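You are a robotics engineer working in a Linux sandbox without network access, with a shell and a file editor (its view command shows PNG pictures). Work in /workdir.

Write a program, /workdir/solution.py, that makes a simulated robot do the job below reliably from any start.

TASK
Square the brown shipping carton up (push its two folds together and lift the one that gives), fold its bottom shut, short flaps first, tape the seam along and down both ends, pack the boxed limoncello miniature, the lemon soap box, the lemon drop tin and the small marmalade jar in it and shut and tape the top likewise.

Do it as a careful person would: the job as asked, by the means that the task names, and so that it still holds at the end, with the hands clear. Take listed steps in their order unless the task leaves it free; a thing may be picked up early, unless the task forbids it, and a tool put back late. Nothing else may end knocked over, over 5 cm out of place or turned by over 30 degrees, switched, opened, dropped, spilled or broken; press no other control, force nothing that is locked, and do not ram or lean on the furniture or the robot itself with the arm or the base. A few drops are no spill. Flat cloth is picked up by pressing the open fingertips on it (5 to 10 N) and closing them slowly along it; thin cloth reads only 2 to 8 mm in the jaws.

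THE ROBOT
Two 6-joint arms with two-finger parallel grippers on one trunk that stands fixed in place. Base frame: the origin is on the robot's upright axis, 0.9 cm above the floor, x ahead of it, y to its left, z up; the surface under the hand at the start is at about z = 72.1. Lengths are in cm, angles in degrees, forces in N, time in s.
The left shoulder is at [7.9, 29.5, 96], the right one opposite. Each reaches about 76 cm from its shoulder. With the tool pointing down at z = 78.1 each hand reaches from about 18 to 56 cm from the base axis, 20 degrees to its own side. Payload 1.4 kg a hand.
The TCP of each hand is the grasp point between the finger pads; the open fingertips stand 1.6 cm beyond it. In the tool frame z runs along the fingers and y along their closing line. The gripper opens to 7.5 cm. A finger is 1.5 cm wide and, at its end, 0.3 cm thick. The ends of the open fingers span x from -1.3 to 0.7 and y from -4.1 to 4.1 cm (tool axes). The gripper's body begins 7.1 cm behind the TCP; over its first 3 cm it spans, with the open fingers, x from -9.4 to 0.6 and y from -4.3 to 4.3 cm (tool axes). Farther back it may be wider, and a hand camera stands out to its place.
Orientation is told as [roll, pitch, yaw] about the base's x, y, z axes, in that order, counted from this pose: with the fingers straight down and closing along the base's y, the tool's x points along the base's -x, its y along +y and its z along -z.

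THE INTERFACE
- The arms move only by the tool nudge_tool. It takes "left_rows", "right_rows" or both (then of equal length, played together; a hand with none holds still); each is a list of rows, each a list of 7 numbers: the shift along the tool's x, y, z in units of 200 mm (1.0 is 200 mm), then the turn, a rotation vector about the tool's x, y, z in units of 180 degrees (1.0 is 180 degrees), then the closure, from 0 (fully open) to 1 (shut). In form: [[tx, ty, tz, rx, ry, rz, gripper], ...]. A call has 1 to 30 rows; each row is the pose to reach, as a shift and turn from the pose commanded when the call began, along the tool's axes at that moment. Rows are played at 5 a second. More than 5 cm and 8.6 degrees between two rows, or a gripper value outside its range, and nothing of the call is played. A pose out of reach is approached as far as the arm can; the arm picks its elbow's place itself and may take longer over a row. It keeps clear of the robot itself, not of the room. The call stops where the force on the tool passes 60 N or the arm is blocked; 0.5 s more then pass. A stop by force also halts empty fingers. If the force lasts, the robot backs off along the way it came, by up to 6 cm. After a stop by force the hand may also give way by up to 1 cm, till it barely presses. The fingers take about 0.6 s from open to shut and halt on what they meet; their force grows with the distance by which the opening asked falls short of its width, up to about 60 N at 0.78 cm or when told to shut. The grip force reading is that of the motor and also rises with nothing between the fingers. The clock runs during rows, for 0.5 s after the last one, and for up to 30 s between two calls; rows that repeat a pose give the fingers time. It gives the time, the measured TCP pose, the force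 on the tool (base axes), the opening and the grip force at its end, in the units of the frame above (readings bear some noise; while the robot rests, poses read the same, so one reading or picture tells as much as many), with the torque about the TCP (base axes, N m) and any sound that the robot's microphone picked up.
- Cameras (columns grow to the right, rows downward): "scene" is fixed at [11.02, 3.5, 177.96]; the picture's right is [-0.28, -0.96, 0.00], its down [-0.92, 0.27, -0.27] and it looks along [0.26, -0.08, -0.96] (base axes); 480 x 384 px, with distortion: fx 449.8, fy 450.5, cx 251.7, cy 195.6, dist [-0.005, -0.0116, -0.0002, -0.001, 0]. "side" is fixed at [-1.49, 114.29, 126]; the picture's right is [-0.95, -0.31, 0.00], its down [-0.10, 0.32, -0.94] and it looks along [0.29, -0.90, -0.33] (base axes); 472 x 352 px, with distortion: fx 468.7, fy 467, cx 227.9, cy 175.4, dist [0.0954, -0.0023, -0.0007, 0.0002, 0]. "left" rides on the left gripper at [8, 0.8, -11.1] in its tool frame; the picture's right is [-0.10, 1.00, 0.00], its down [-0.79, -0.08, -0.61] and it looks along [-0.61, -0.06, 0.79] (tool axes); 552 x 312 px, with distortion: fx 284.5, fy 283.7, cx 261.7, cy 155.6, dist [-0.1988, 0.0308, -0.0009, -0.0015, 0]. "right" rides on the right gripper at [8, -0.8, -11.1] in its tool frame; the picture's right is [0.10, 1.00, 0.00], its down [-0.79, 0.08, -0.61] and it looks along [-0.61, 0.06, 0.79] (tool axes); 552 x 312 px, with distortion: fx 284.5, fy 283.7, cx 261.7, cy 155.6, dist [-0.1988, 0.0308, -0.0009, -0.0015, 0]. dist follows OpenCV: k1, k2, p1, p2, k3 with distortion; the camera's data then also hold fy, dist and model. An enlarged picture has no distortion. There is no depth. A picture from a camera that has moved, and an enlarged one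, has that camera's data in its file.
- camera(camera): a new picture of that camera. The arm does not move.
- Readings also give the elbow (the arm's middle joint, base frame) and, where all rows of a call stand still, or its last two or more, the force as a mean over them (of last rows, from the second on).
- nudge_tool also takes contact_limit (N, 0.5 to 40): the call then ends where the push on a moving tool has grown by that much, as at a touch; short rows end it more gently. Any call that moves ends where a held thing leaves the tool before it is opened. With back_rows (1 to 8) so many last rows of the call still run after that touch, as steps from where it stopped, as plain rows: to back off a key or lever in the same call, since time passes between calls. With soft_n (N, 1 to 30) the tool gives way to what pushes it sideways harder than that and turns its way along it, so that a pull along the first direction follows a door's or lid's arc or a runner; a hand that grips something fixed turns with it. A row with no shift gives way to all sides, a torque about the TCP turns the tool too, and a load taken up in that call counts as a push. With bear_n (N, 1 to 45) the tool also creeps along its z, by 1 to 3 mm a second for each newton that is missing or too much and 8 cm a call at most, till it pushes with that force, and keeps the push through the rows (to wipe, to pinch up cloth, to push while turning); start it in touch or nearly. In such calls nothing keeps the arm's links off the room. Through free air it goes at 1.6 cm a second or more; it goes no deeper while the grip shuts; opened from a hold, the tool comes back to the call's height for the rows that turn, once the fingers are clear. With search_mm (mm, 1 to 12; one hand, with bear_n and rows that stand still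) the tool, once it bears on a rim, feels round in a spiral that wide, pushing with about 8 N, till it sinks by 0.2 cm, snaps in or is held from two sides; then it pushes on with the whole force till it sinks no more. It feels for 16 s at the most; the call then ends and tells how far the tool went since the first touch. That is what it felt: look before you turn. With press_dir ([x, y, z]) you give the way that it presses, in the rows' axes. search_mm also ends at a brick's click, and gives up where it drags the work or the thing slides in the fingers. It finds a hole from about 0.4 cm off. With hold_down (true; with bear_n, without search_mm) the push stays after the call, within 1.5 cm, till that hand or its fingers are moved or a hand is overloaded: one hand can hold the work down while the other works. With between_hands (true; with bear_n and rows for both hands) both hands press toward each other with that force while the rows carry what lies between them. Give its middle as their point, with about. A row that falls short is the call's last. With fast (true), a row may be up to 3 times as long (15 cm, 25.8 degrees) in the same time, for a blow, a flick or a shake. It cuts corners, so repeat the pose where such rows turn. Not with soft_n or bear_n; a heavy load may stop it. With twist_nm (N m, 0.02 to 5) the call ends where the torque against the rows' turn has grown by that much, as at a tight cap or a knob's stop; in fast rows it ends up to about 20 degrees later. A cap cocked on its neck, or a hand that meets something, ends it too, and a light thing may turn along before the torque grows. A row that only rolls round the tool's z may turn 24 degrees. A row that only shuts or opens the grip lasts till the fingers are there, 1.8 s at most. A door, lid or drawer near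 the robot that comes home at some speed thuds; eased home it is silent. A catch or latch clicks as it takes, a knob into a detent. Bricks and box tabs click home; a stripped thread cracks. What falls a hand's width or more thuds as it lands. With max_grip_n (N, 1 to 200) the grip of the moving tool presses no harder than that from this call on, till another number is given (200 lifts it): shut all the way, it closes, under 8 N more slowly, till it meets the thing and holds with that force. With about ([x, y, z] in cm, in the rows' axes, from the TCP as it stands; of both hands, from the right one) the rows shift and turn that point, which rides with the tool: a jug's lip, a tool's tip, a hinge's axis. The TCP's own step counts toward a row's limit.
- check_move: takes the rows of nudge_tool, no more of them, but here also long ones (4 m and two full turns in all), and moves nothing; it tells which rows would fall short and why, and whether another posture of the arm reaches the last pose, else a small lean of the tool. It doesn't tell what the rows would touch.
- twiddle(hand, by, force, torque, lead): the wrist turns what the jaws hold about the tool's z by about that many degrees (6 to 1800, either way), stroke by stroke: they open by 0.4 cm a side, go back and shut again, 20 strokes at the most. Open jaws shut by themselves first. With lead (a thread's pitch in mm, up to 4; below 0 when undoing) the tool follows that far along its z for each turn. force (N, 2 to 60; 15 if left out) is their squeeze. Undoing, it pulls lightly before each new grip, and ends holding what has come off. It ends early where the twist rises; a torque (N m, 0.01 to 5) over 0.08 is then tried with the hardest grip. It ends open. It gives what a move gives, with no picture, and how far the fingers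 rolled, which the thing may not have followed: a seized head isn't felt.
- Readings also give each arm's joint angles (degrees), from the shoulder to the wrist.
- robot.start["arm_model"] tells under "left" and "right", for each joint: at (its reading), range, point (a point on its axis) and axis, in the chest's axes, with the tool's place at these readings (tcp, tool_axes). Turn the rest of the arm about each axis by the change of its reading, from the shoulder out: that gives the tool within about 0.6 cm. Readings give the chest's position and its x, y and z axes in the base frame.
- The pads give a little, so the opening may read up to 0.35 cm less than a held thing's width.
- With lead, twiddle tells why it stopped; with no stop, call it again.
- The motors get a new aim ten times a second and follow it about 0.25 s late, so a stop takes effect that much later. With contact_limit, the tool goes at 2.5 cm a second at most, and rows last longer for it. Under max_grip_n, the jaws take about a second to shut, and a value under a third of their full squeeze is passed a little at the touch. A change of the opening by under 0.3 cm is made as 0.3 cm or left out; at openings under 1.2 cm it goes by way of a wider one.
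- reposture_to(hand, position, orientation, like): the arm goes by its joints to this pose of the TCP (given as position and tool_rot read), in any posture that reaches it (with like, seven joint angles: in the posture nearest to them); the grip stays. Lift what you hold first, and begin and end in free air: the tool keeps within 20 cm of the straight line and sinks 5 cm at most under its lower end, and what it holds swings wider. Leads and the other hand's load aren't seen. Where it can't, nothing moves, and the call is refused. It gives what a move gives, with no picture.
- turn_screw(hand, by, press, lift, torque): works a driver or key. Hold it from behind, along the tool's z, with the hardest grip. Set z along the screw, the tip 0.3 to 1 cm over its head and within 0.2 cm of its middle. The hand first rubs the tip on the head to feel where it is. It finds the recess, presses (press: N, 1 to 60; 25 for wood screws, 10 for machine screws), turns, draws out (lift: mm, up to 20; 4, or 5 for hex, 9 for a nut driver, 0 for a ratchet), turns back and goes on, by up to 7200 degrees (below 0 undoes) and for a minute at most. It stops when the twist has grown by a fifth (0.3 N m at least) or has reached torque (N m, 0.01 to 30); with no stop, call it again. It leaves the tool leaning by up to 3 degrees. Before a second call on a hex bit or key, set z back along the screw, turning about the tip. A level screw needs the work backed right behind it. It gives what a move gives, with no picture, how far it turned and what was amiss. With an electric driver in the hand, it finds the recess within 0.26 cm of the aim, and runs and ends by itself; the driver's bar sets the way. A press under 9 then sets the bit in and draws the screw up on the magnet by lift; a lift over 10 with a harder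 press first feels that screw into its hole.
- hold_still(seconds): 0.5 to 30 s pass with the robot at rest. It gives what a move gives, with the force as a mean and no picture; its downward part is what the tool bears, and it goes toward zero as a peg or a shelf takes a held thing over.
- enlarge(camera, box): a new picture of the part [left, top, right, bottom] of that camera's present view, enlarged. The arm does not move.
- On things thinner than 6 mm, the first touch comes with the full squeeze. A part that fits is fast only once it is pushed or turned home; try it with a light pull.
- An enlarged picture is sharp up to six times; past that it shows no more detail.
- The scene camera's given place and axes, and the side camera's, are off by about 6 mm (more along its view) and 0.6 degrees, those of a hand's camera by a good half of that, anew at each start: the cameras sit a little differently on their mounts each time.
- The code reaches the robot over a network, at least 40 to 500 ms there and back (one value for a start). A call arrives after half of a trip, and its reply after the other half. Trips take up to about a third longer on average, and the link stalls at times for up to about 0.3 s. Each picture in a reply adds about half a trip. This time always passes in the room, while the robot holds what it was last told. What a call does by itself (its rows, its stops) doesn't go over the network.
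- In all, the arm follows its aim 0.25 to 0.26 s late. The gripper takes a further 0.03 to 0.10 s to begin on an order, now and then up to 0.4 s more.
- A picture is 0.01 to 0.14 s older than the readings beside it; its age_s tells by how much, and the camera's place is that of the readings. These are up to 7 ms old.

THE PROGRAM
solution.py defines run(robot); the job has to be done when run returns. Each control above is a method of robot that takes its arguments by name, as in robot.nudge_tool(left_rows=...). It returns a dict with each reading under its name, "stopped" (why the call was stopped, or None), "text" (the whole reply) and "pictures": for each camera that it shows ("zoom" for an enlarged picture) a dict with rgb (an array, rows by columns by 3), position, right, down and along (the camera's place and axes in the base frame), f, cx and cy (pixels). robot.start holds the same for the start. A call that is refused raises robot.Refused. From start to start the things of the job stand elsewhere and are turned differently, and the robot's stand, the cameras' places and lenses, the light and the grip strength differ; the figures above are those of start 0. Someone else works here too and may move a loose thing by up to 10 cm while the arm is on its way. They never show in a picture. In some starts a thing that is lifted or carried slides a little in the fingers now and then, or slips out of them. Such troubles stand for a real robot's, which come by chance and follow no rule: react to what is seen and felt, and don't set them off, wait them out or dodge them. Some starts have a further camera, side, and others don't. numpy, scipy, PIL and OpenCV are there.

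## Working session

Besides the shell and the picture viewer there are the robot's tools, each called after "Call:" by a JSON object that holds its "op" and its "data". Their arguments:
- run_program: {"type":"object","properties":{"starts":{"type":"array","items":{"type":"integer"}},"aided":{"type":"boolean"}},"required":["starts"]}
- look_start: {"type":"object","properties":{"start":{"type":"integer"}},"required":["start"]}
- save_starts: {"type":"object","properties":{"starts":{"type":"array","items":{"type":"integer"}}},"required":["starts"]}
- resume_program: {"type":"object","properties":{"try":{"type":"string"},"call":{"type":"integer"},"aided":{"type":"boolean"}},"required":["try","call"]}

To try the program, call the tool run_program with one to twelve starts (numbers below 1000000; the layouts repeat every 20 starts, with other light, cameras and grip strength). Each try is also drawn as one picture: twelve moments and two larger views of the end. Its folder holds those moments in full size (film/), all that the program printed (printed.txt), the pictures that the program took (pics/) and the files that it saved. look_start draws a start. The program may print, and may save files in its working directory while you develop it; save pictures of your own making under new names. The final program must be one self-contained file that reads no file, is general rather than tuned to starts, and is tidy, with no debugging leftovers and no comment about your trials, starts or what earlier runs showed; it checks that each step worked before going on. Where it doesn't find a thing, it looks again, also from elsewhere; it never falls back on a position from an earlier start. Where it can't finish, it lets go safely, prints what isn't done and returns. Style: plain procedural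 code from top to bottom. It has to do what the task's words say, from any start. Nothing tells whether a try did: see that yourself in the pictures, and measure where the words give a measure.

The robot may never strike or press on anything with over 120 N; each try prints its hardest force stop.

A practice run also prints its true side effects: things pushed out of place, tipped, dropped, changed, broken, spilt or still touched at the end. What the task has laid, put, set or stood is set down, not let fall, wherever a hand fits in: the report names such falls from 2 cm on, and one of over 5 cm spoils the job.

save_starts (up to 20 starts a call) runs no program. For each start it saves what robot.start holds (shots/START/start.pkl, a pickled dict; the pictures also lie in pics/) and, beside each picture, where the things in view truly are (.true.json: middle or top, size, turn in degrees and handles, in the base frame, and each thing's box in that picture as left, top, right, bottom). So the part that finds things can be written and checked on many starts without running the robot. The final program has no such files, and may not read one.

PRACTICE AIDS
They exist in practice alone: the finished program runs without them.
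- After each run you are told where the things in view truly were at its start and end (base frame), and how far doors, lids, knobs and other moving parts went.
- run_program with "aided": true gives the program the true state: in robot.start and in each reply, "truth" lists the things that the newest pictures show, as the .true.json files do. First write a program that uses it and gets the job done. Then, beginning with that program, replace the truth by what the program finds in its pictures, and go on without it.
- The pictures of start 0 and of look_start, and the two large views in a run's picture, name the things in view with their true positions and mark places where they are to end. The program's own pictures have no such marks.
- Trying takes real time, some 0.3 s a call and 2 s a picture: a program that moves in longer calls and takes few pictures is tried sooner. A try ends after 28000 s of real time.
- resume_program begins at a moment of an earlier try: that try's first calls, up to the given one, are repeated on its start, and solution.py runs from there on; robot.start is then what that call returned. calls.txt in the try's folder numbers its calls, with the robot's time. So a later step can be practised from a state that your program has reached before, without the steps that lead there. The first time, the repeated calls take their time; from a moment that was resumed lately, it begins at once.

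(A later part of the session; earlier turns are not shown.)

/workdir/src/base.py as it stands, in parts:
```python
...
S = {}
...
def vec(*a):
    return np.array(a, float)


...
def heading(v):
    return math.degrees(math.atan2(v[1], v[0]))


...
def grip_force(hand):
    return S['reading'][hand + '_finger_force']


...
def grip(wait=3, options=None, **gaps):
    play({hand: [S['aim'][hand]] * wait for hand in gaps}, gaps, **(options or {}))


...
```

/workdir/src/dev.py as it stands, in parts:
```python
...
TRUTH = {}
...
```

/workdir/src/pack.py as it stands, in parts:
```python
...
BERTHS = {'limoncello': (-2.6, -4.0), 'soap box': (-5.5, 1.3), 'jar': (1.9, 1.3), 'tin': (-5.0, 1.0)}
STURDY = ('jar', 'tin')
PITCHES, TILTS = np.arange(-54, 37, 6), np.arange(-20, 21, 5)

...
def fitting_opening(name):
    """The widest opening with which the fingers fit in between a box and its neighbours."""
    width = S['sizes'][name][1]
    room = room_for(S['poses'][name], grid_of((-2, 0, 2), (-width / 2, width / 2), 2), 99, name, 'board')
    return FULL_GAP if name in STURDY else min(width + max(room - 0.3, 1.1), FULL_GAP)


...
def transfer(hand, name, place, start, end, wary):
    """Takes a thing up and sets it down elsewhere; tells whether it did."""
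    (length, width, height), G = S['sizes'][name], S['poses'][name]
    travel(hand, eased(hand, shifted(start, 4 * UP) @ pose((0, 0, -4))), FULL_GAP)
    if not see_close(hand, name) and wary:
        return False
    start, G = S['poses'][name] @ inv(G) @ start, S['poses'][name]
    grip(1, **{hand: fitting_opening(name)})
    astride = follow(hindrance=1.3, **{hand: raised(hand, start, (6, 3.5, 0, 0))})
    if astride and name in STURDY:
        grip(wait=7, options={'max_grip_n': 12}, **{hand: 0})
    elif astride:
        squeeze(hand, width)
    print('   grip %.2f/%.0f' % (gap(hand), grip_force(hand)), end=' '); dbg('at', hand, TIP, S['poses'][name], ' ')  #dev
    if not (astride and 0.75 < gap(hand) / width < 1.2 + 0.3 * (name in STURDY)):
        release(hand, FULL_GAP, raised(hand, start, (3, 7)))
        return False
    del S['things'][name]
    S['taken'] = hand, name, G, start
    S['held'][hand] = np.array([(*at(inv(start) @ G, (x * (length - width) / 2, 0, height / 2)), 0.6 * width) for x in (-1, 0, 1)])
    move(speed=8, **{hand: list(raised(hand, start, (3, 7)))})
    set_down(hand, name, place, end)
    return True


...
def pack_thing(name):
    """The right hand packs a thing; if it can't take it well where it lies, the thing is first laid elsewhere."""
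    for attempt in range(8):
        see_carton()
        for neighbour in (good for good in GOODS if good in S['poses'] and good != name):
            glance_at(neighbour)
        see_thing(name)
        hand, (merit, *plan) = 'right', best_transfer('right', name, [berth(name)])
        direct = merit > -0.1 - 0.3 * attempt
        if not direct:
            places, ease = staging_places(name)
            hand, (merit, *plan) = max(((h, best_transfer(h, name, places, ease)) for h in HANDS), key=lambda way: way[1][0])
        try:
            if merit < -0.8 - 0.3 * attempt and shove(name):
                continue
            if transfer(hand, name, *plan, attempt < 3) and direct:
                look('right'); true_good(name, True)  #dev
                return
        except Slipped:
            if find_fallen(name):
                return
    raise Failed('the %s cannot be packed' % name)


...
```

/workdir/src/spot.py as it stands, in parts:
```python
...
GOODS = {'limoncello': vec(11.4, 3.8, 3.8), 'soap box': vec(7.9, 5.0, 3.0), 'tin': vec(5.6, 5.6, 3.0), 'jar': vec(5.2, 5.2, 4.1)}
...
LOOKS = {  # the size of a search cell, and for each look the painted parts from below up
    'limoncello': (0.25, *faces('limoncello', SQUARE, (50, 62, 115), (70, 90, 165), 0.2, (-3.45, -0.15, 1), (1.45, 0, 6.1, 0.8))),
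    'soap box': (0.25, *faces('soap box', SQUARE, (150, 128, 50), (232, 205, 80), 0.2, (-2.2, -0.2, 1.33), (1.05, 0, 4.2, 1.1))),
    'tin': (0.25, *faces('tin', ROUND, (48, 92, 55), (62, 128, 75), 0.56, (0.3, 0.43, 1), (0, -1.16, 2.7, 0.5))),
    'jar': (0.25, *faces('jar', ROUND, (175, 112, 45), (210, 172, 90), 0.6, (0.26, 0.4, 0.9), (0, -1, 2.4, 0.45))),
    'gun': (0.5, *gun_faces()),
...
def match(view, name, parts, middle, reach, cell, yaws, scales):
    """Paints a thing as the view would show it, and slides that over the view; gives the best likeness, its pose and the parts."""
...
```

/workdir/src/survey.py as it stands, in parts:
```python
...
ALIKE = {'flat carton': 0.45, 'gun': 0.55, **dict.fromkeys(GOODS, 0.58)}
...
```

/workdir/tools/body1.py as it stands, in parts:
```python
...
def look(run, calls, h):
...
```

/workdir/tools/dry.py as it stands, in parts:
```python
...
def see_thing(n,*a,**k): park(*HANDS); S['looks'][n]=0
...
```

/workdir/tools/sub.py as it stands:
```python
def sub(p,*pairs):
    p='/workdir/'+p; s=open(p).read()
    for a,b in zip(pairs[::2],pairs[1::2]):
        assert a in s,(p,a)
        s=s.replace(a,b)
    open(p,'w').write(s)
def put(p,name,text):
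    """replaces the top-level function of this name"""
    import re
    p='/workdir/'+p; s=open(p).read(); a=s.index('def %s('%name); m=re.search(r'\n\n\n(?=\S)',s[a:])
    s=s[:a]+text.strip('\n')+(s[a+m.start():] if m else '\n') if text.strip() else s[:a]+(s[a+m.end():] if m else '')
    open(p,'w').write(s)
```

```bash
cd /workdir; cat src/survey.py
```

```text
# ---------------------------------------------------------------- what is where

BULK = {'gun': [(pose((0, 0, 2.9)), (5, 5, 2.9)), (pose((8, -4.5, 2.9)), (3.8, 2.8, 2.9)), (pose((-12.3, -2.75, 2.9)), (6.5, 1.4, 1.8))],
        'board': [(pose(), (9.5, 14, 0.85))], 'leaflet': [(pose(SHEET_SLOPE @ (0, 15, -5), SHEET_SLOPE), (21, 15, 6))]}
ALIKE = {'flat carton': 0.45, 'gun': 0.55, **dict.fromkeys(GOODS, 0.58)}


def note_carton(K, angle, folds=None):
    S['carton'], S['angle'] = K, angle
    S['folds'] = S['folds'] if folds is None else folds
    S['things']['carton'] = list(panels(K, angle, S['folds']).values())


def note_thing(name, G):
    """G is the thing's pose on what it lies on."""
    S['poses'][name], bulk = G, BULK.get(name) or [(pose(S['sizes'][name] * UP / 2), S['sizes'][name] / 2)]
    S['things'][name] = [(G @ T, vec(*half)) for T, half in bulk]


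def boxes_but(*names):
    return [box for name, thing in S['things'].items() if name not in names for box in thing]


def on_bench(p):
    return vec(*p[:2], S['table'])


def underlay(p):
    """The point of the board or else of the bench that lies under a point."""
    p = on_bench(p)
    return p + sum(box[1] * UP for box in S['things'].get('board', ()) if box_distance(p, box) < 0)


def views_on(middle, radius):
    """Views of a place, one after the other: the scene camera's, then those of the hands from several sides."""
    park(*HANDS)
    yield look('scene', middle, radius)
    for hand in sorted(HANDS, key=lambda h: -SIDE[h] * middle[1]):
        for T in viewpoints(hand, middle, 3):
            yield look_from(hand, T)
        park(hand)


def apart_from(view, name):
    """The view, with the other known things that might be mistaken for this one hidden."""
    hidden = view['hidden'].copy()
    for T, half in boxes_but(name, 'board', 'leaflet', 'carton' if name == 'flat carton' else None):
        paint(hidden, view, at(T, CUBE * half))
    return {**view, 'hidden': hidden}


def in_sight(view, name, G, parts):
    """Whether the view shows the body or the top of a find. The gun's roll is round, so its blue handle has to show."""
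    pixels = project(view, at(G, [parts[k][1].mean(0) for k in (0, -1)]))[0]
    seen = sample(view['hidden'], pixels, 1) == 0
    return seen[0] and sample(view['warmth'], pixels)[0] < np.median(view['warmth']) - 0.2 if name == 'gun' else seen.any()


def seek(name, middle, reach, views=()):
    """The pose of a thing that is within reach of a point. New views are taken till one shows it well, or several agree on it."""
    middle, finds = np.array(middle), []
    for view in itertools.chain(views, views_on(middle, reach + 8)):
        score, G, parts = spot(apart_from(view, name), name, [middle], reach)
        if S.get('verbose', 0) > (score > ALIKE[name] and parts is LOOKS[name][1] and view['owner'] == 'scene'): print('   seek', name, view['owner'], '%.2f' % score, fm(G[:3, 3]), '%.0f' % heading(G[:3, 0]), in_sight(view, name, G, parts), len(parts))  #dev
        if in_sight(view, name, G, parts):
            finds.append((score, G, parts))
            agreeing = [find for find in finds if apart(find[1], G)[0] < 2]
            score, G, parts = max(agreeing, key=lambda find: find[0])
            if score > ALIKE[name] - 0.05 * min(len(agreeing) - 1, 3):
                S['sizes'][name] = np.ptp(parts[0][1], axis=0).round(2)
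                S['looks'][name] = [known is parts for known in LOOKS[name][1:]].index(True)
                park(*HANDS)
                return G
        elif score > ALIKE[name]:
            middle[:] = G[:3, 3]
    raise Failed('the %s is not to be seen' % name)


def see_thing(name, reach=15):
    """Finds a thing again, on the board or on the bench."""
    G = seek(name, underlay(S['poses'][name][:3, 3]), reach)
    under = underlay(G[:3, 3])
    note_thing(name, G if abs(G[2, 3] - under[2]) < 0.3 else seek(name, under, 3))


def glance_at(name):
    """Notes where a thing lies now, if the scene camera shows it."""
    middle = underlay(S['poses'][name][:3, 3])
    score, G, _ = spot(apart_from(look('scene', middle, 23), name), name, [middle], 15)
    if score > ALIKE[name]:
        note_thing(name, pose(underlay(G[:3, 3]), G[:3, :3]))


def see_close(hand, name):
    """The hand's camera looks at the thing that it is about to take; tells whether this lies about where it was."""
    before, view = S['poses'][name], look(hand)
    score, G, _ = spot(apart_from(view, name), name, [before[:3, 3]], 11)
    keep_close(view, name, before, score, G)  #dev
    distance, angle = apart(G, before)
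    there = distance < 1.8 and (score > 0.48 if name in GOODS else score > 0.3 and (angle < 25 or score < 0.5))
    if there and name in GOODS:
        note_thing(name, pose(G[:3, 3], before[:3, :3]))
    return there


def see_flat_carton(middle, reach, height_spread=0.01):
    """Finds the flat carton; its size in the picture tells the bench's height."""
    G = seek('flat carton', middle, reach)
    view = look('scene', G[:3, 3])
    found = fit_edges(lambda v: (list(panels(lying(*v[:3], FLAT_ANGLE, v[3]), FLAT_ANGLE).values()), [view['pose']]),
                      (*G[:2, 3], heading(G[:3, 0]), S['table']), (1, 1, 3, height_spread), [view], (20, 8, 3, 2))[0]
    S['table'] = found[3]
    note_carton(lying(*found[:3], FLAT_ANGLE, found[3]), FLAT_ANGLE)
    return view


def see_bench_edge(view):
    """The line that best parts the grey bench top from what is in front of it: its normal and distance."""
    seen = from_above(view, view['hidden'], S['table'], 1) == 0
    tint = from_above(view, tints(view['rgb']), S['table'])
    tint -= np.median(tint[seen & (np.abs(MAP[..., :2] - (52, -30)) < (18, 35)).all(-1)], 0)
    grey = (np.abs(tint[..., 1:].sum(-1)) < 0.15) & (np.abs(tint[..., 1]) < 0.08) & (tint[..., 0] > -0.25)
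    near = (np.abs(MAP[..., :2] - (25, -22)) < (25, 42)).all(-1)
    votes, lines = np.where(seen, 2.0 * grey - 1, -0.02)[near], []
    for yaw in range(-40, 41):
        counts, steps = np.histogram(MAP[near] @ -toward(yaw), 160, (-80, 0), weights=votes)
        lines.append((counts.cumsum().max(), yaw, -steps[1 + counts.cumsum().argmax()]))
    return toward(max(lines)[1]), max(lines)[2]


def survey():
    """Finds all that lies round the flat carton."""
    park(*HANDS)
    view, middle = look(), on_bench(S['carton'][:3, 3])
    for box in S['things']['carton']:
        paint(view['hidden'], view, at(box[0], CUBE * box[1]))
    score, G, _ = spot(view, 'leaflet', [on_bench((x, y)) for x in (58, 74, 90) for y in range(-52, 30, 16)], 12, range(-140, -39, 8))
    if S.get('verbose', 0) > (score > 0.35): print('   leaflet %.2f' % score, fm(G[:3, 3]), '%.0f' % heading(G[:3, 0]))  #dev
    if score > 0.3:
        note_thing('leaflet', G)
    note_thing('gun', seek('gun', middle - (0, 35, 0), 42, [view]))
    beside = seek('soap box', middle + (0, 35, 0.85), 38, [view])[:3, 3]
    views = [look('scene', beside, 30)]
    for name in GOODS:
        note_thing(name, seek(name, beside, 27, views))
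        paint(view['hidden'], view, at(S['poses'][name], 1.2 * LOOKS[name][1][0][1]))
    note_thing('board', spot(view, 'board', [on_bench(np.mean([S['poses'][name][:3, 3] for name in GOODS], 0))], 9)[1])
    paint(view['hidden'], view, at(S['poses']['board'], LOOKS['board'][1][0][1]))
    S['edge'] = see_bench_edge(view)


def outline(low, high, z=0.5):
    """Points along the sides of a rectangle."""
    return np.array([(x, y, z) for i, x in enumerate(np.linspace(low[0], high[0], 11)) for k, y in enumerate(np.linspace(low[1], high[1], 9))
                     if i in (0, 10) or k in (0, 8)])


def room_for(places, points, overhang, *ignored):
    """How far these points of a thing keep from the other things, and from hanging so far over the bench's edge, at each place."""
    points = places[..., None, :3, 3] + points @ np.swapaxes(places[..., :3, :3], -1, -2)
    free = points @ S['edge'][0] - S['edge'][1] + overhang
    for box in boxes_but(*ignored) + [PLATE]:
        free = np.minimum(free, box_distance(points, box))
    return free.min(-1)


def grid_of(*values):
    return np.stack(np.meshgrid(*values, indexing='ij'), -1).reshape(-1, len(values)).astype(float)


def bench_pose(place):
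    """The pose for a place (x, y, yaw) on the bench, or a stack of them."""
    place = np.asarray(place, float)
    R = Rotation.from_euler('z', place[..., 2:].reshape(-1, 1), degrees=True).as_matrix().reshape(place.shape + (3,))
    return pose(place * (1, 1, 0) + S['table'] * UP, R)
```

```bash
cd /workdir; python3 - <<'E'
exec(open('tools/sub.py').read())
put('src/pack.py','squeeze','''def exact_size(name):
    """A thing's size to a hair: that at which its likeness peaks in the scene camera's view, where edges look a little drawn in."""
    G, scales = S['poses'][name], np.arange(0.9, 1.111, 0.015)
    view, parts = look('scene', G[:3, 3], 23), LOOKS[name][1 + S['looks'][name]]
    scores = [match(view, name, parts, G[:3, 3], 0.5, 0.05, heading(G[:3, 0]) + vec(-1, 0, 1), [scale])[0] for scale in scales]
    k = np.clip(np.argmax(scores), 3, 11)
    a, b, _ = np.polyfit(scales[k - 3:k + 4], scores[k - 3:k + 4], 2)
    return GOODS[name] * np.clip(1.012 * -b / (2 * a), 0.92, 1.08) if max(scores) > ALIKE[name] and a < 0 else S['sizes'][name]


def squeeze(hand, name):
    """Closes on a thing. The force limit is passed at the touch, so on the frail box the jaws are only asked a little past its width."""
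    for opening in S['sizes'][name][1] - vec(0.32, 0.45) if name == FRAIL else [0]:
        grip(1, **{hand: fitting_opening(name)})
        grip(8, {'max_grip_n': 12 if name in STURDY else 7.8}, **{hand: opening})
        if grip_force(hand) > 3:
            break
''')
sub('src/pack.py',"STURDY = ('jar', 'tin')\n","STURDY, FRAIL = ('jar', 'tin'), 'limoncello'\n",
"""    if astride and name in STURDY:
        grip(wait=7, options={'max_grip_n': 12}, **{hand: 0})
    elif astride:
        squeeze(hand, width)
""","""    if astride:
        squeeze(hand, name)
""",
"""        see_thing(name)
        hand, (merit""","""        see_thing(name)
        if name == FRAIL:
            S['sizes'][name] = exact_size(name)
            print('   width %.2f true %.2f' % (S['sizes'][name][1], max(TRUTH['boxed limoncello miniature']['size']) / 3 if TRUTH else 0))  #dev
        hand, (merit""")
E
grep -n "def vec" -A3 src/base.py; grep -n "squeeze\|see_thing\|glance_at" tools/dry.py | cut -c1-250; grep -n "def load_missing" -A22 src/base.py
```

```text
28:def vec(*a):
29-    return np.array(a, float)
30-
31-
19:def see_thing(n,*a,**k): park(*HANDS); S['looks'][n]=0
333:def load_missing(hand):
334-    return S['held'][hand] is not None and min(gap(hand), grip_force(hand)) < 1.2
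335-
336-
337-def check_loads():
338-    """A thing that has only settled in the fingers is gripped again after a moment; otherwise it has slipped out."""
339-    for hand in filter(load_missing, HANDS):
340-        note(S['robot'].hold_still(seconds=1.5))
341-        if load_missing(hand):
342-            S['held'][hand], S['lost at'] = None, measured(hand)
343-            raise Slipped('a thing slipped out of the %s hand' % hand)
344-
345-
346-def play(paths, gaps=None, **options):
347-    """Plays tool poses (base frame, five a second)."""
348-    count = max(len(p) for p in paths.values())
349-    gaps = {hand: (gaps or {}).get(hand, S['gap'][hand]) for hand in paths}
350-    paths = {hand: within_reach(hand, path)[np.minimum(np.arange(count), len(path) - 1)] for hand, path in paths.items()}
351-    for first in range(0, count, 30):
352-        aims, rows = {hand: path[first:first + 30] for hand, path in paths.items()}, {}
353-        for hand, aim in aims.items():
354-            steps = inv(S['sent'][hand]) @ as_read(hand, aim)
355-            closure = np.full(len(aim), np.clip(1 - gaps[hand] / FULL_GAP, 0, 1))
```

```bash
cd /workdir; sed -i "19a def exact_size(n): return S['sizes'][n]" tools/dry.py; cat src/tape.py
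```

```text
# ---------------------------------------------------------------- the tape gun

ROLLER, ROLLER_RADIUS, ROLLER_GIVE, GUN_WEIGHT, GUN_MIDDLE = vec(10.6, -6.15, 2.9), 1.2, 0.45, 4.7, vec(-1, -0.5, 2.5)
GUN_BALLS = np.array([(*(2.8 * toward(a))[:2], 2.9, 3.1) for a in range(0, 360, 45)] + [(x, -2.75, 2.9, 1.8) for x in (-11, -14, -17.3)]
                     + [(6.5, -3.5, 2.9, 2.2)])
GUN_NOSE = np.array([(10.3, y, z, 2) for y in (-3, -6) for z in (1.5, 4.3)])
GUN_HANDLE, HOLD, END_WALL, LEGS = 2.2, 28, (LENGTH + BOARD) / 2 + ROLLER_RADIUS, {'bottom': 5.8, 'top': 4.7}
GUN_GRIP = placed((-7.2, -2.75, 0.9), rot((0, 1, 0), -20) @ down(180))


def gun_at(point, way, pitch):
    """The gun's pose with its roller at a point, heading this way, its handle tilted forward from upright."""
    R = axes(np.cross(UP, way), -UP * math.cos(math.radians(pitch)) - way * math.sin(math.radians(pitch)))
    return placed(point, R, ROLLER)


def swing_gun(goal, wary):
    """Takes the gun by its handle from behind and slides it over the bench."""
    G = S['poses']['gun']
    grips = [placed((x, -2.75, 1.2 + abs(tilt) / 30), rot((0, 1, 0), -lean) @ rot((1, 0, 0), tilt) @ down()) for x in (-9, -12) for lean in range(0, 51, 10)
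             for tilt in range(-28, 29, 7)]
    way = [shifted(G, 7 * UP)] + [between(G, goal, t) for t in np.linspace(0, 1, 5)] + [shifted(goal, 7 * UP)]
    paths = np.array(way) @ np.array(grips)[:, None]
    paths[:, (0, -1)] = eased('right', paths[:, (0, -1)])
    path = list(paths[choose('right', paths, -4 * np.abs(paths[:, 1, 2, 1]), 2, opening=6, boxes=boxes_but('gun'), touching=True)[0]])
    travel('right', path[0], 6)
    if wary and not see_close('right', 'gun'):
        return
    move(right=path[1], speed=6, wait=1)
    grip(right=0, wait=7, options={'max_grip_n': 14})
    rise = (measured('right')[2, 3] - path[1][2, 3]) * UP
    if -0.6 < gap('right') - GUN_HANDLE < 1.3 and rise[2] < 2:
        follow(right=[shifted(T, rise + UP) for T in path[1:-1] + path[-2:-1]] + [shifted(path[-2], rise)])
        note_thing('gun', goal)
    release('right', 6, [eased('right', shifted(measured('right'), 6 * UP))])


def tip_gun_over(stance):
    """A fingertip pushes a gun that has landed on its edge back on to its side."""
    F, side = S['poses']['gun'], 2 - stance
    way = np.array([turned(F, at(F, (0, 2.9 * side, 0)), F[:3, 0], -side * angle) for angle in (0, 0, 14, 28, 42)])
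    boxes = [(way @ GUN_STANCES[stance] @ T, vec(*half)) for T, half in BULK['gun']]
    S['things']['gun'] = [(T[0], half) for T, half in boxes]
    points = [at(T, (0, -side * off, 9.5)) for T, off in zip(way, (5.5, 3, 3, 3, 3))]
    paths = placed(points, slanted(range(0, 360, 15), range(0, 81, 10), range(0, 360, 30)))
    k, merit = choose('right', paths, 0, 2, opening=0.1, boxes=boxes_but('gun') + boxes, touching=True)
    print('   tip over', stance, '%.1f' % merit)  #dev
    travel('right', paths[k, 0], 0.1)
    move(speed=5, wait=4, right=list(paths[k, 1:]))


def see_gun(reach=15):
    """Finds the gun, and sees to it that it lies on its side."""
    for _ in range(3):
        see_thing('gun', reach)
        if S['looks']['gun'] == 0:
            return
        if S['looks']['gun'] != 2:
            tip_gun_over(S['looks']['gun'])
    raise Failed('the tape gun lies on the wrong face')


def bearing(G, push=(0, 0, 0)):
    """The right hand's aim that holds the gun in this pose and pushes so with its roller."""
    return pressing('right', G @ GUN_GRIP, (GUN_WEIGHT * UP, at(inv(GUN_GRIP), GUN_MIDDLE)), (push, at(inv(GUN_GRIP), ROLLER)))


def gun_move():
    """The least shift and turn of the gun after which the right hand can take its handle with the camera to the front."""
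    G = S['poses']['gun']
    moves = grid_of(range(-24, 5, 2), range(-12, 13, 2), range(-70, 81, 10))
    places = bench_pose((*G[:2, 3], heading(G[:3, 0])) + moves)
    room = room_for(places, GUN_BALLS[:, :3], 1 - np.minimum(GUN_BALLS[:, 0], 0), 'gun')
    bonus = np.minimum(room - 5, 0) - np.linalg.norm(moves * (1, 1, 0.08), axis=1) / 20 - 0.4 * moves.any(1)
    paths = np.stack([places @ pose(rise * UP) @ GUN_GRIP for rise in (0, 8)], 1)
    k = choose('right', paths, bonus, 2.2, opening=7, boxes=boxes_but('gun'), touching=True, partner=False)[0]
    if S.get('verbose') and moves[k].any(): print('   gun move', moves[k], 'room %.1f' % room[k])  #dev
    return moves[k].any(), places[k]


def note_gun_held(balls):
    S['held']['right'] = np.column_stack([at(inv(GUN_GRIP), balls[:, :3]), balls[:, 3]])


def carry_gun(G):
    """Takes the gun through free air to a pose; here its nose, too, has to keep clear of all things."""
    note_gun_held(np.vstack([GUN_BALLS, GUN_NOSE]))
    way = route('right', measured('right'), G @ GUN_GRIP, 5)
    note_gun_held(GUN_BALLS)
    move(speed=22, right=[bearing(T @ inv(GUN_GRIP)) for T in way])


def take_gun():
    for attempt in range(6):
        see_gun()
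        needed, G = gun_move()
        if needed:
            swing_gun(G, attempt < 2)
            continue
        travel('right', shifted(G, 7 * UP) @ GUN_GRIP, 7)
        if attempt > 2 or see_close('right', 'gun'):
            move(right=G @ GUN_GRIP, speed=6, wait=2)
            grip(right=0, wait=5)
            print('   gun grip', gap('right'))  #dev
            if abs(gap('right') - GUN_HANDLE) < 0.6:
                del S['things']['gun']
                note_gun_held(GUN_BALLS)
                return move(right=[bearing(shifted(G, z * UP)) for z in (1, 7)], speed=8, wait=2)
            release('right', 7, [shifted(G, 7 * UP) @ GUN_GRIP])
    raise Failed('the tape gun cannot be taken')


def put_gun_back():
    for attempt in range(4):
        see_gun()
        distance, angle = apart(S['poses']['gun'], S['gun home'])
        if distance < 2.5 + attempt / 2 and angle < 15 + 3 * attempt:
            return
        swing_gun(S['gun home'], attempt < 1)
    raise Failed('the tape gun is not back in its place')


def lay_gun():
    """Lays the gun back where it was taken."""
    G = S['poses']['gun']
    carry_gun(shifted(G, 7 * UP))
    move(right=[bearing(shifted(G, 0.5 * UP)), G @ GUN_GRIP], speed=3, wait=2)
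    release('right', 7, [shifted(G, 7 * UP) @ GUN_GRIP])
    note_thing('gun', G)


def gun_over(end, ahead, rise):
    """The gun's pose with its roller so far along the seam from the middle, and so far above it."""
    return gun_at(seam_point(end, -ahead, rise), -S['carton'][:3, 0], np.interp(ahead, (-12, -7, 10.5, 12), (13, 18, 44, 54)))


def roller_now():
    return at(measured('right') @ inv(GUN_GRIP), ROLLER)


def rips_heard():
    """The tape rips every two centimetres or so as it comes off the roll, and snaps when it is cut."""
    return S['heard'].split('snap')[0].count('rip')


def roll(end, first, last, normal, push):
    """Presses the roller on a face of the carton and rolls it to a place or over the face's edge; tells how deep it ran."""
    miss, depths = np.zeros(3), []
    for place in np.linspace(first, last, 2 + int(math.dist(first, last) / 1.4)):
        G, near_edge = gun_over(end, *place), abs(place[0]) > 9.5 and place[1] > -1.5
        if near_edge and 'rip' not in S['heard']:
            break
        move(right=bearing(shifted(G, miss), -(5 if near_edge else push) * normal), speed=4, wait=1)
        short = at(G, ROLLER) - roller_now()
        depths.append(short @ normal)
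        miss = np.clip(miss + 0.6 * (short - normal * depths[-1]), -2.5, 2.5)
        if near_edge and depths[-1] > np.median(depths) + 1:
            break
        if depths[-1] > 3:
            S['slippery'] = True
            move(right=bearing(shifted(G, 3 * normal)), speed=4)
            raise Failed('the carton gives way to the tape gun')
    return np.median(depths)


def best_hold(end, holds, bonus, stations, opening):
    """Of these poses, the one in which the left hand presses best while the gun passes these stations."""
    mates = np.array([gun_over(end, *station) @ GUN_GRIP for station in stations])
    shut = (S['carton'], S['angle'], {**S['folds'], **{(wall, end): 90 for wall in WALLS}})
    merit = merits('left', holds[:, None].repeat(len(mates), 1), bonus, opening=opening, touching=True, partner=mates, **surroundings([shut]))
    best = np.argsort(-merit)[:400]
    aims, share = utmost('left', holds[best], (-HOLD * UP, TIP))
    k = np.argmax(merit[best] + 7 * share + 3 * np.minimum(arms_apart(aims[:, None], mates).min(1) - 7, 0))
    if S.get('verbose'): print('   hold %.1f share %.2f aim %.1f real %.1f' % (merit[best[k]] - bonus[best[k]], share[k], arms_apart(aims[k], mates).min(), 3 + clearance('left', holds[[best[k]] * len(mates)], opening, [], partner=mates)[1].min()), fm(solve_arm('left', holds[best[k]])[0], 0))  #dev
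    return holds[best[k]], shut


def hold_shut(end):
    """The open fingers of the left hand, one on either side of the seam, press both long flaps down."""
    K = S['carton']
    turns = np.array([rot(UP, spin) @ rot(K[:3, 2], lean) @ axes(-UP, side * K[:3, 0]) for side in (1, -1) for lean in range(-50, 51, 5)
                      for spin in (0, -12, 12)])
    holds = placed([seam_point(end, along, 0.2) for along in (-3, -4.5)], turns).reshape(-1, 4, 4)
    bonus = -2 * holds[:, 2, 2] - np.abs(holds[:, :3, 1] @ K[:3, 0]) + np.tile((0.3, 0), len(turns))
    T, shut = best_hold(end, holds, bonus, [(-END_WALL, 1.2), (-7, 1.2)], FULL_GAP)
    travel('left', eased('left', shifted(T, 9 * UP)), FULL_GAP)
    move(speed=4, left=eased('left', shifted(T, 4 * UP)))
    for push in (7, 14, 21, HOLD):
        height = np.clip(at(measured('left'), TIP)[2] - at(T, TIP)[2] - 2, 0, 2)
        move(speed=5, wait=1, left=pressing('left', shifted(T, height * UP), (-push * UP, TIP)))
    note_carton(*shut)
    return T


def hold_aside(end):
    """The closed fingers of the left hand press the carton down beside the way of the gun."""
    spots = [seam_point(end, along) + 6 * np.cross(UP, S['carton'][:3, 0]) for along in (-5, -2, 1, 4)]
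    holds = placed(spots, edgewise(slanted(range(-170, -49, 8), range(20, 69, 8), range(0, 360, 10)), 0.58)).reshape(-1, 4, 4)
    T = best_hold(end, holds, -2 * holds[:, 2, 2], ((-7, 1.2), (-3, 1.2), (2, 1.2), (7, 1.2), (12, 1.2), (12.5, -5)), 0.1)[0]
    travel('left', eased('left', shifted(T, 3 * UP)), 0.1)
    move(left=[T] + [pressing('left', T, (-push * UP, TIP)) for push in (8, HOLD)], speed=5, wait=2)
    return T


def cutting(end, tilt):
    """The gun's pose at the end of its run, tilted on to its blade."""
    G = gun_over(end, END_WALL, -LEGS[end])
    return turned(G, at(G, ROLLER), np.cross(UP, S['carton'][:3, 0]), tilt)


def tape_seam(end):
    """Runs the gun up one end wall, along the seam and down the other wall, and cuts the tape; tells whether all of it took."""
    hold, way, top, leg = hold_shut(end), -S['carton'][:3, 0], ROLLER_RADIUS, -LEGS[end]
    carry_gun(gun_over(end, -END_WALL - 3, -4))
    S['heard'] = ''
    for push in (4.8, 7) if S['slippery'] else (6.3, 9.5):
        move(right=bearing(gun_over(end, -END_WALL, leg)), speed=4)
        depth = roll(end, (-END_WALL, leg), (-END_WALL, top), -way, push)
        if 'rip' in S['heard']:
            break
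        move(right=bearing(gun_over(end, -END_WALL - 2, -3)), speed=4)
    else:
        raise Failed('the end of the tape does not stick')
    S['heard'] = S['heard'].split('snap')[-1]
    first_leg = rips_heard()
    note_carton(shifted(S['carton'], np.clip(depth - ROLLER_GIVE, -1, 1.5) * way), S['angle'])
    roll(end, (np.clip((roller_now() - S['carton'][:3, 3]) @ way + 0.8, -9.2, -7.2), top), (-7, top), UP, max(push, 8))
    move(left=[hold, shifted(hold, 4 * way + 6 * UP)], speed=8)
    hold, before = hold_aside(end), rips_heard()
    roll(end, (-6, top), (10.3, top), UP, max(push, 8))
    seam, drop = rips_heard() - before, seam_point(end, 0, top)[2] - roller_now()[2]
    below_edge = -2 - np.clip(drop, 0, 1)
    corner = (10.6, top), (END_WALL, top), (END_WALL + 0.7, 0), (END_WALL + 0.4, below_edge)
    move(right=[bearing(gun_over(end, *place)) for place in (corner if drop < 2 else corner[-1:])], speed=4)
    before = rips_heard() - (drop >= 2)
    roll(end, (END_WALL, below_edge), (END_WALL, leg), way, push)
    if rips_heard() == before + 1:
        roll(end, (END_WALL, leg - 0.4), (END_WALL, leg - 0.7), way, push)
    last_leg = rips_heard() - before
    for tilt in (26, 32, 38):
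        move(right=[bearing(cutting(end, a), -4 * way) for a in (0, tilt)], speed=4, turn_speed=15, wait=2)
        if 'snap' in S['heard']:
            break
    move(right=[bearing(shifted(cutting(end, tilt), back * way)) for back in (0, 4)], speed=4)
    move(left=[hold, eased('left', shifted(hold, 5 * UP))], speed=8)
    print('   tape', first_leg, seam, last_leg, 'snap' in S['heard'], tilt, push)  #dev
    return min(first_leg, last_leg) >= 2 and seam >= 6 and 'snap' in S['heard']


def tape_shows(end):
    """Whether the seam is of a warmer colour than the flaps beside it or else gleams, nearly all along."""
    view = look('scene', S['carton'][:3, 3])
    spots = at(S['carton'], grid_of(np.linspace(-9, 9, 9), ENDS[end] * HEIGHT / 2, (-6, -5, 5, 6, -0.5, 0, 0.5)))
    cues = np.array([sample(view[cue], project(view, spots)[0]) for cue in ('warmth', 'light')]).reshape(2, 9, -1)
    contrast = (np.median(cues[..., 4:], 2) - np.median(cues[..., :4], 2)).max(0)
    print('   seam', fm(contrast, 1))  #dev
    return (contrast > 0.08).sum() >= 8
```

```bash
cd /workdir; cat tools/lg6.py; grep -n "tape\|snap\|leg\|Trouble\|CHECK" runs/116_start159/log.txt | cut -c1-220
```

```text
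"""lg6.py RUN SIGHT FROM TO: taping - roller and left tip in the frame of the carton as known just before that sight"""
exec(open('/workdir/tools/lib.py').read())
d='/workdir/runs/'+sys.argv[1]; a0,b0=int(sys.argv[3]),int(sys.argv[4])
sight(min(glob.glob(d+'/sight_*'),key=lambda f:abs(int(f[-8:-4])-int(sys.argv[2]))))
K=S['carton']; C=pose(K[:3,3]+(HEIGHT/2+BOARD/2)*UP,rot(UP,heading(K[:3,0]))); print('carton',fm(carton_place()))
for n,r,a in pickle.load(open(d+'/log.pkl','rb')):
    if a0<=n<=b0:
        S['reading']=r; G=inv(C)@measured('right')@inv(GUN_GRIP)
        print(n,'l',fm(at(inv(C)@measured('left'),TIP)),fm(force('left')@C[:3,:3],0),'| roller',fm(at(G,ROLLER)),fm(force('right')@C[:3,:3],0),'pitch %.0f'%math.degrees(math.atan2(G[0,0],-G[2,0])),'side',fm(G[:3,2],2),'%.2f'%gap('right'),'ap %.1f'%arms_apart(measured('left'),measured('right')),r.get('heard') or '')
7:CHECKPOINT 1 call 102 clock 245.6
16:CHECKPOINT 2 call 192 clock 566.6
26:CHECKPOINT 3 call 384 clock 828.2
36:   [458] heard: snap
37:   [472] heard: snap
38:   tape 3 0 0 True 26 6.3
39:[487] tape_end: (44 -17 -41) a92  sh0.59 WIDE4 | a91 bb=53 fb=51
40:Trouble: the tape does not hold the bottom shut
41:   FAILED [487] tape_end:2193
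44:[497] tape_end: (44 -17 -41) a92 (53 53) sh0.58 | a91 bb=53 fb=51
49:   [544] heard: snap
50:   tape 3 9 3 True 26 6.3
51:[557] tape_end: (44 -17 -41) a92  sh0.66 | a91 
53:CHECKPOINT 4 call 567 clock 1209.7
91:CHECKPOINT 5 call 952 clock 1778.6
102:CHECKPOINT 6 call 1182 clock 2094.3
107:   [1212] heard: snap, rip
108:   [1229] heard: snap
109:   tape 3 0 0 True 26 6.3
110:[1242] tape_end: (49 -12 -39) a90  sh0.71 | a90 
111:Trouble: the tape does not hold the top shut
112:   FAILED [1242] tape_end:2193
123:   [1323] heard: snap
124:   tape 4 9 3 True 26 6.3
125:[1336] tape_end: (49 -12 -39) a90  sh0.71 | a90 
127:CHECKPOINT 7 call 1344 clock 2439.7
129:CHECKPOINT 8 call 1367 clock 2486.8
130:The carton is packed, and taped at both ends.
```

```bash
cd /workdir; python3 tools/lg6.py 116_start159 440 454 476 | cut -c1-170; echo; python3 tools/lg6.py 116_start159 1190 1208 1232 | cut -c1-170; ls runs/116_start159/leg_*
```

```text
carton (44.0 -16.7 -41.6)
454 l (-5.6 6.0 -1.1) (-0 -1 26) | roller (6.3 0.6 1.3) (1 2 4) pitch 20 side (0.01 -1.00 -0.01) 2.20 ap 7.7 
455 l (-5.6 6.0 -1.1) (1 -1 26) | roller (5.0 -0.2 1.3) (2 1 3) pitch 22 side (-0.01 -1.00 0.00) 2.20 ap 7.2 
456 l (-5.6 6.0 -1.1) (-1 -0 26) | roller (3.7 -0.4 1.2) (2 0 4) pitch 24 side (-0.01 -1.00 0.01) 2.20 ap 6.7 
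457 l (-5.6 6.0 -1.2) (-1 1 26) | roller (2.1 -0.4 1.2) (3 2 6) pitch 27 side (-0.02 -1.00 0.01) 2.20 ap 6.5 
458 l (-5.6 6.0 -1.1) (-1 -2 26) | roller (0.8 -0.4 1.2) (0 0 4) pitch 29 side (-0.02 -1.00 0.01) 2.20 ap 6.8 snap
459 l (-5.6 6.0 -1.1) (-1 1 26) | roller (-0.4 -0.3 1.2) (2 -1 3) pitch 31 side (-0.03 -1.00 0.01) 2.20 ap 7.4 
460 l (-5.6 6.0 -1.1) (-1 -0 26) | roller (-2.1 -0.3 1.2) (2 1 4) pitch 33 side (-0.03 -1.00 0.02) 2.20 ap 7.8 
461 l (-5.6 6.0 -1.1) (-1 1 26) | roller (-3.4 -0.2 1.2) (2 -1 3) pitch 35 side (-0.03 -1.00 0.03) 2.20 ap 8.1 
462 l (-5.6 6.1 -1.1) (-0 0 26) | roller (-4.8 -0.2 1.2) (1 0 5) pitch 37 side (-0.03 -1.00 0.03) 2.20 ap 8.9 
463 l (-5.6 6.2 -1.2) (-2 1 26) | roller (-6.3 -0.0 1.2) (1 2 6) pitch 39 side (-0.03 -1.00 0.02) 2.20 ap 9.9 
464 l (-5.6 6.2 -1.2) (1 -0 26) | roller (-7.6 -0.1 1.2) (1 -1 3) pitch 41 side (-0.03 -1.00 0.02) 2.20 ap 9.8 
465 l (-5.6 6.2 -1.2) (-0 -0 26) | roller (-9.0 -0.0 1.2) (2 -1 5) pitch 43 side (-0.03 -1.00 0.02) 2.20 ap 9.9 
466 l (-5.6 6.2 -1.2) (-1 0 26) | roller (-10.5 0.0 1.3) (2 -2 0) pitch 45 side (-0.02 -1.00 0.02) 2.20 ap 10.1 
467 l (-5.6 6.2 -1.2) (-0 0 27) | roller (-12.8 0.1 -1.7) (-1 -1 -3) pitch 54 side (-0.00 -1.00 -0.01) 2.20 ap 10.9 
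468 l (-5.6 6.2 -1.2) (-0 -1 26) | roller (-11.9 -0.2 -1.5) (-7 1 -4) pitch 55 side (-0.02 -1.00 -0.00) 2.20 ap 11.2 rip
469 l (-5.6 6.2 -1.2) (-1 -1 26) | roller (-11.9 -0.0 -2.9) (-7 -0 -2) pitch 55 side (-0.02 -1.00 -0.01) 2.20 ap 11.4 
470 l (-5.6 6.2 -1.2) (-0 -0 25) | roller (-11.9 -0.0 -4.4) (-6 -1 -1) pitch 55 side (-0.02 -1.00 -0.01) 2.20 ap 11.9 
471 l (-5.6 6.2 -1.2) (-0 -0 25) | roller (-11.9 -0.1 -5.6) (-5 0 -3) pitch 55 side (-0.02 -1.00 -0.01) 2.20 ap 12.2 
472 l (-5.5 6.2 -1.2) (1 -1 26) | roller (-12.4 1.2 -4.6) (-7 -1 -2) pitch 29 side (0.00 -1.00 -0.04) 2.20 ap 8.3 snap
473 l (-5.6 6.2 -1.2) (-1 -0 27) | roller (-16.3 0.3 -5.7) (1 -2 -5) pitch 28 side (0.00 -1.00 -0.01) 2.20 ap 10.0 
474 l (-5.2 6.1 5.0) (-2 -1 -2) | roller (-16.3 0.3 -5.7) (0 -2 -4) pitch 28 side (0.00 -1.00 -0.01) 2.20 ap 9.1 
475 l (-3.0 8.6 6.9) (6 1 1) | roller (-16.3 0.3 -5.7) (2 -2 -4) pitch 28 side (0.00 -1.00 -0.01) 2.20 ap 11.5 
476 l (-47.6 34.0 26.7) (1 0 1) | roller (-16.3 0.3 -5.7) (1 -1 -4) pitch 28 side (0.00 -1.00 -0.01) 2.20 ap 26.5 

carton (49.3 -11.9 -39.3)
1209 l (-5.2 6.1 3.2) (4 2 -0) | roller (6.5 0.2 1.2) (-0 1 3) pitch 16 side (0.01 -1.00 -0.01) 2.20 ap 11.2 
1210 l (-5.7 6.0 -1.3) (1 0 25) | roller (6.5 0.2 1.2) (0 1 1) pitch 16 side (0.02 -1.00 -0.01) 2.20 ap 13.0 
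1211 l (-5.7 6.0 -1.3) (1 2 25) | roller (6.0 0.4 1.2) (2 3 3) pitch 19 side (0.00 -1.00 -0.01) 2.20 ap 12.0 
1212 l (-5.7 6.0 -1.3) (1 1 25) | roller (4.9 0.0 1.2) (1 2 3) pitch 22 side (-0.00 -1.00 -0.01) 2.20 ap 11.0 snap, rip
1213 l (-5.7 6.0 -1.3) (1 0 25) | roller (3.4 -0.2 1.2) (1 1 4) pitch 24 side (-0.01 -1.00 0.00) 2.20 ap 9.6 
1214 l (-5.7 6.0 -1.3) (0 -1 25) | roller (1.8 -0.3 1.1) (2 1 2) pitch 26 side (-0.01 -1.00 0.01) 2.20 ap 8.4 rip
1215 l (-5.7 6.0 -1.3) (1 -0 26) | roller (0.4 -0.2 1.1) (1 1 4) pitch 28 side (-0.01 -1.00 0.01) 2.20 ap 7.6 rip
1216 l (-5.7 6.0 -1.3) (1 -1 26) | roller (-1.0 -0.1 1.1) (1 2 3) pitch 30 side (-0.01 -1.00 0.01) 2.20 ap 7.2 rip
1217 l (-5.7 6.0 -1.3) (1 -1 25) | roller (-2.3 -0.1 1.1) (1 1 4) pitch 32 side (-0.01 -1.00 0.01) 2.20 ap 7.2 
1218 l (-5.7 6.0 -1.3) (2 -1 26) | roller (-3.7 -0.0 1.1) (1 2 4) pitch 35 side (-0.02 -1.00 0.01) 2.20 ap 7.7 rip
1219 l (-5.7 6.0 -1.3) (1 -0 26) | roller (-5.2 -0.1 1.2) (1 2 3) pitch 36 side (-0.01 -1.00 0.01) 2.20 ap 8.7 rip
1220 l (-5.7 6.0 -1.3) (1 0 25) | roller (-6.7 -0.1 1.2) (1 -0 3) pitch 38 side (-0.01 -1.00 0.02) 2.20 ap 9.8 rip
1221 l (-5.7 6.0 -1.3) (1 -0 25) | roller (-7.5 -0.0 1.1) (0 1 4) pitch 41 side (-0.02 -1.00 0.01) 2.20 ap 10.6 
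1222 l (-5.7 6.0 -1.3) (1 0 25) | roller (-9.1 -0.0 1.2) (1 -1 4) pitch 42 side (-0.02 -1.00 0.01) 2.20 ap 11.1 rip
1223 l (-5.7 6.0 -1.3) (-0 1 26) | roller (-10.7 0.2 1.3) (2 -2 -0) pitch 45 side (-0.01 -1.00 0.01) 2.20 ap 10.3 rip
1225 l (-5.7 6.0 -1.3) (1 1 24) | roller (-13.1 0.5 -1.6) (0 -0 -2) pitch 54 side (-0.00 -1.00 -0.01) 2.20 ap 10.7 
1226 l (-5.7 6.0 -1.3) (1 -0 24) | roller (-12.7 0.2 -1.5) (-5 1 -3) pitch 54 side (-0.01 -1.00 -0.01) 2.20 ap 11.0 
1227 l (-5.7 6.0 -1.3) (2 0 25) | roller (-12.7 0.3 -2.9) (-7 -1 -2) pitch 54 side (-0.01 -1.00 -0.02) 2.20 ap 11.8 
1228 l (-5.7 6.0 -1.3) (-0 0 24) | roller (-12.7 0.3 -4.5) (-6 -0 -3) pitch 54 side (-0.01 -1.00 -0.03) 2.20 ap 12.7 
1229 l (-5.7 6.0 -1.3) (1 -0 25) | roller (-13.1 1.0 -4.1) (-6 0 -4) pitch 28 side (0.01 -1.00 -0.03) 2.20 ap 10.1 snap
1230 l (-5.7 6.0 -1.3) (1 1 25) | roller (-16.4 0.1 -4.5) (1 -0 -4) pitch 28 side (0.01 -1.00 -0.01) 2.20 ap 12.1 
1231 l (-5.3 6.0 4.6) (-2 -1 -1) | roller (-16.4 0.1 -4.4) (1 -2 -4) pitch 28 side (0.01 -1.00 -0.01) 2.20 ap 11.5 
1232 l (-3.0 8.8 6.8) (8 4 1) | roller (-16.4 0.1 -4.4) (0 -2 -5) pitch 28 side (0.01 -1.00 -0.01) 2.20 ap 13.9 
runs/116_start159/leg_0559.png
runs/116_start159/leg_0563.png
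runs/116_start159/leg_1338.png
runs/116_start159/leg_1341.png
```

```bash
cd /workdir; python3 tools/lg6.py 116_start159 440 436 453 | cut -c1-170 | sed 's/side ([^)]*) 2.20//'; echo; python3 tools/lg6.py 116_start159 1190 1196 1209 | sed 's/side ([^)]*) 2.20//'; echo;  python3 tools/lg6.py 116_start159 497 510 534 | sed 's/side ([^)]*) 2.20//'
```

```text
carton (44.0 -16.7 -41.6)
436 l (-5.5 -0.2 -0.8) (-3 1 19) | roller (31.7 7.0 -8.2) (-1 -0 -5) pitch -95  ap 20.9 
437 l (-5.5 -0.2 -0.8) (-1 0 22) | roller (31.7 7.0 -8.2) (0 0 -5) pitch -95  ap 20.8 
438 l (-5.5 -0.3 -0.8) (1 -0 22) | roller (15.9 0.4 -3.7) (5 3 -2) pitch 13  ap 13.2 
439 l (-5.5 -0.3 -0.8) (-0 1 21) | roller (13.0 0.3 -5.5) (4 2 -4) pitch 14  ap 9.9 
440 l (-5.5 -0.3 -0.8) (-0 -0 22) | roller (11.9 0.2 -5.5) (5 0 -4) pitch 12  ap 9.5 
441 l (-5.5 -0.3 -0.8) (-1 1 22) | roller (11.9 -0.0 -5.2) (5 -0 -6) pitch 12  ap 9.7 
442 l (-5.5 -0.3 -0.8) (-1 1 21) | roller (11.9 -0.3 -4.0) (6 1 -6) pitch 12  ap 10.2 rip
443 l (-5.5 -0.3 -0.8) (-1 0 21) | roller (11.9 -0.3 -2.6) (5 -1 -5) pitch 11  ap 10.6 rip
444 l (-5.5 -0.3 -0.8) (0 -1 21) | roller (12.0 -0.2 -1.0) (3 -1 -6) pitch 12  ap 11.3 rip
445 l (-5.5 -0.3 -0.8) (-1 -0 21) | roller (11.4 0.7 0.9) (4 0 -4) pitch 11  ap 11.9 
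446 l (-5.5 -0.3 -0.9) (-2 0 20) | roller (7.5 0.9 1.6) (1 0 -2) pitch 6  ap 11.1 
447 l (-5.5 -0.3 -0.9) (-1 0 21) | roller (6.3 0.3 1.4) (1 0 4) pitch 16  ap 5.5 
448 l (-5.5 -0.3 -0.9) (-0 1 20) | roller (6.5 0.3 1.3) (-1 -0 4) pitch 17  ap 5.6 
450 l (-8.0 -0.1 6.1) (2 0 0) | roller (6.6 0.3 1.4) (-1 2 3) pitch 17  ap 5.7 
452 l (-5.0 6.0 3.2) (-4 -2 -1) | roller (6.6 0.3 1.4) (-1 1 3) pitch 17  ap 7.7 
453 l (-5.6 6.0 -1.1) (-1 -1 25) | roller (6.6 0.2 1.3) (-1 0 4) pitch 17  ap 8.7 

carton (49.3 -11.9 -39.3)
1196 l (-5.5 -0.8 -1.1) (-1 -1 21) | roller (16.0 0.3 -3.7) (-1 -2 -5) pitch 13  ap 14.2 
1197 l (-5.5 -0.8 -1.1) (-0 -1 20) | roller (12.9 0.1 -4.4) (4 2 -4) pitch 14  ap 11.0 
1198 l (-5.5 -0.8 -1.1) (-1 -2 20) | roller (11.7 0.2 -4.7) (5 -0 -4) pitch 12  ap 10.5 rip
1199 l (-5.5 -0.8 -1.1) (0 -1 21) | roller (11.7 -0.0 -4.2) (6 -0 -6) pitch 12  ap 10.7 
1200 l (-5.5 -0.8 -1.1) (1 -1 20) | roller (11.7 -0.0 -2.7) (4 0 -6) pitch 12  ap 11.3 rip
1201 l (-5.5 -0.8 -1.1) (0 -2 21) | roller (11.8 -0.1 -1.3) (6 0 -5) pitch 12  ap 12.0 rip
1202 l (-5.5 -0.8 -1.1) (-0 -2 21) | roller (11.8 -0.0 0.1) (4 -0 -5) pitch 12  ap 12.4 
1203 l (-5.5 -0.8 -1.1) (-0 -3 20) | roller (6.6 0.7 1.5) (0 0 -2) pitch 5  ap 11.1 
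1204 l (-5.5 -0.8 -1.1) (-1 -2 21) | roller (6.1 0.3 1.2) (1 2 5) pitch 16  ap 6.0 
1205 l (-5.5 -0.8 -1.1) (-0 -1 20) | roller (6.4 0.2 1.2) (-1 0 4) pitch 16  ap 6.2 
1207 l (-8.3 0.1 6.1) (6 0 0) | roller (6.4 0.2 1.2) (-1 0 4) pitch 16  ap 7.2 
1209 l (-5.2 6.1 3.2) (4 2 -0) | roller (6.5 0.2 1.2) (-0 1 3) pitch 16  ap 11.2 

carton (44.4 -17.3 -40.9)
510 l (-5.7 -0.3 -0.9) (-2 1 21) | roller (15.7 0.3 -3.6) (5 2 -2) pitch 13  ap 12.9 
511 l (-5.7 -0.3 -0.9) (-1 1 20) | roller (12.9 0.3 -5.6) (4 1 -2) pitch 13  ap 9.6 
512 l (-5.7 -0.3 -0.9) (-3 1 22) | roller (11.8 0.3 -5.6) (5 0 -3) pitch 12  ap 9.1 
513 l (-5.7 -0.3 -0.9) (-2 1 22) | roller (11.7 0.2 -5.0) (6 -1 -5) pitch 12  ap 9.2 
514 l (-5.7 -0.3 -0.9) (-1 1 21) | roller (11.8 0.0 -3.7) (5 -0 -4) pitch 12  ap 9.6 rip
515 l (-5.7 -0.3 -0.9) (-3 2 22) | roller (11.8 -0.1 -2.6) (5 1 -6) pitch 12  ap 10.1 
516 l (-5.7 -0.3 -0.9) (-2 0 20) | roller (11.9 -0.1 -1.1) (3 -0 -6) pitch 12  ap 10.8 rip
517 l (-5.7 -0.3 -0.9) (-1 0 21) | roller (11.9 -0.1 0.1) (5 0 -4) pitch 12  ap 11.4 
518 l (-5.7 -0.3 -0.9) (-2 1 20) | roller (6.5 0.5 1.5) (0 1 -3) pitch 5  ap 10.4 rip
519 l (-5.7 -0.3 -0.9) (-2 0 21) | roller (5.8 0.0 1.3) (3 3 7) pitch 16  ap 5.3 
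520 l (-5.7 -0.3 -0.9) (-2 1 21) | roller (6.3 0.0 1.3) (-3 -1 4) pitch 16  ap 5.5 
522 l (-8.2 0.1 6.0) (2 1 -0) | roller (6.3 0.1 1.3) (-1 -0 5) pitch 16  ap 5.5 
524 l (-5.2 6.2 3.3) (-10 -4 -1) | roller (6.3 0.1 1.3) (-1 -0 4) pitch 16  ap 8.0 
525 l (-5.7 6.0 -1.1) (-1 -0 26) | roller (6.4 0.1 1.3) (-2 -1 3) pitch 16  ap 9.6 
526 l (-5.7 6.0 -1.1) (0 -0 26) | roller (6.1 0.2 1.3) (2 1 4) pitch 19  ap 8.7 
527 l (-5.7 6.0 -1.1) (0 0 26) | roller (5.2 -0.1 1.2) (1 0 3) pitch 22  ap 7.9 rip
528 l (-5.7 6.0 -1.1) (-1 0 25) | roller (3.5 -0.4 1.2) (1 1 4) pitch 24  ap 7.3 
529 l (-5.7 6.0 -1.1) (-0 -1 25) | roller (1.9 -0.2 1.2) (1 2 4) pitch 27  ap 6.7 rip
530 l (-5.7 6.0 -1.1) (-1 -1 26) | roller (0.5 -0.0 1.2) (1 0 2) pitch 29  ap 6.6 rip
531 l (-5.7 6.0 -1.1) (-0 -1 26) | roller (-1.0 -0.0 1.2) (2 1 3) pitch 30  ap 7.2 rip
532 l (-5.7 6.0 -1.1) (-0 -1 26) | roller (-2.5 -0.1 1.2) (2 1 4) pitch 32  ap 8.2 rip
533 l (-5.7 6.0 -1.1) (-0 0 26) | roller (-3.6 0.1 1.2) (1 1 4) pitch 34  ap 8.2 
534 l (-5.7 6.0 -1.1) (-1 -1 25) | roller (-5.1 0.1 1.2) (2 1 4) pitch 36  ap 8.6 rip
```

```bash
cd /workdir; for d in runs/107_* runs/110_* runs/116_*; do echo -n "${d:5} "; grep "   tape " $d/log.txt | awk '{printf "%s/%s/%s%s ", $2,$3,$4,($7>6.3?"*":"")}'; echo; done | column -c 200
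```

```text
bash: column: command not found
```

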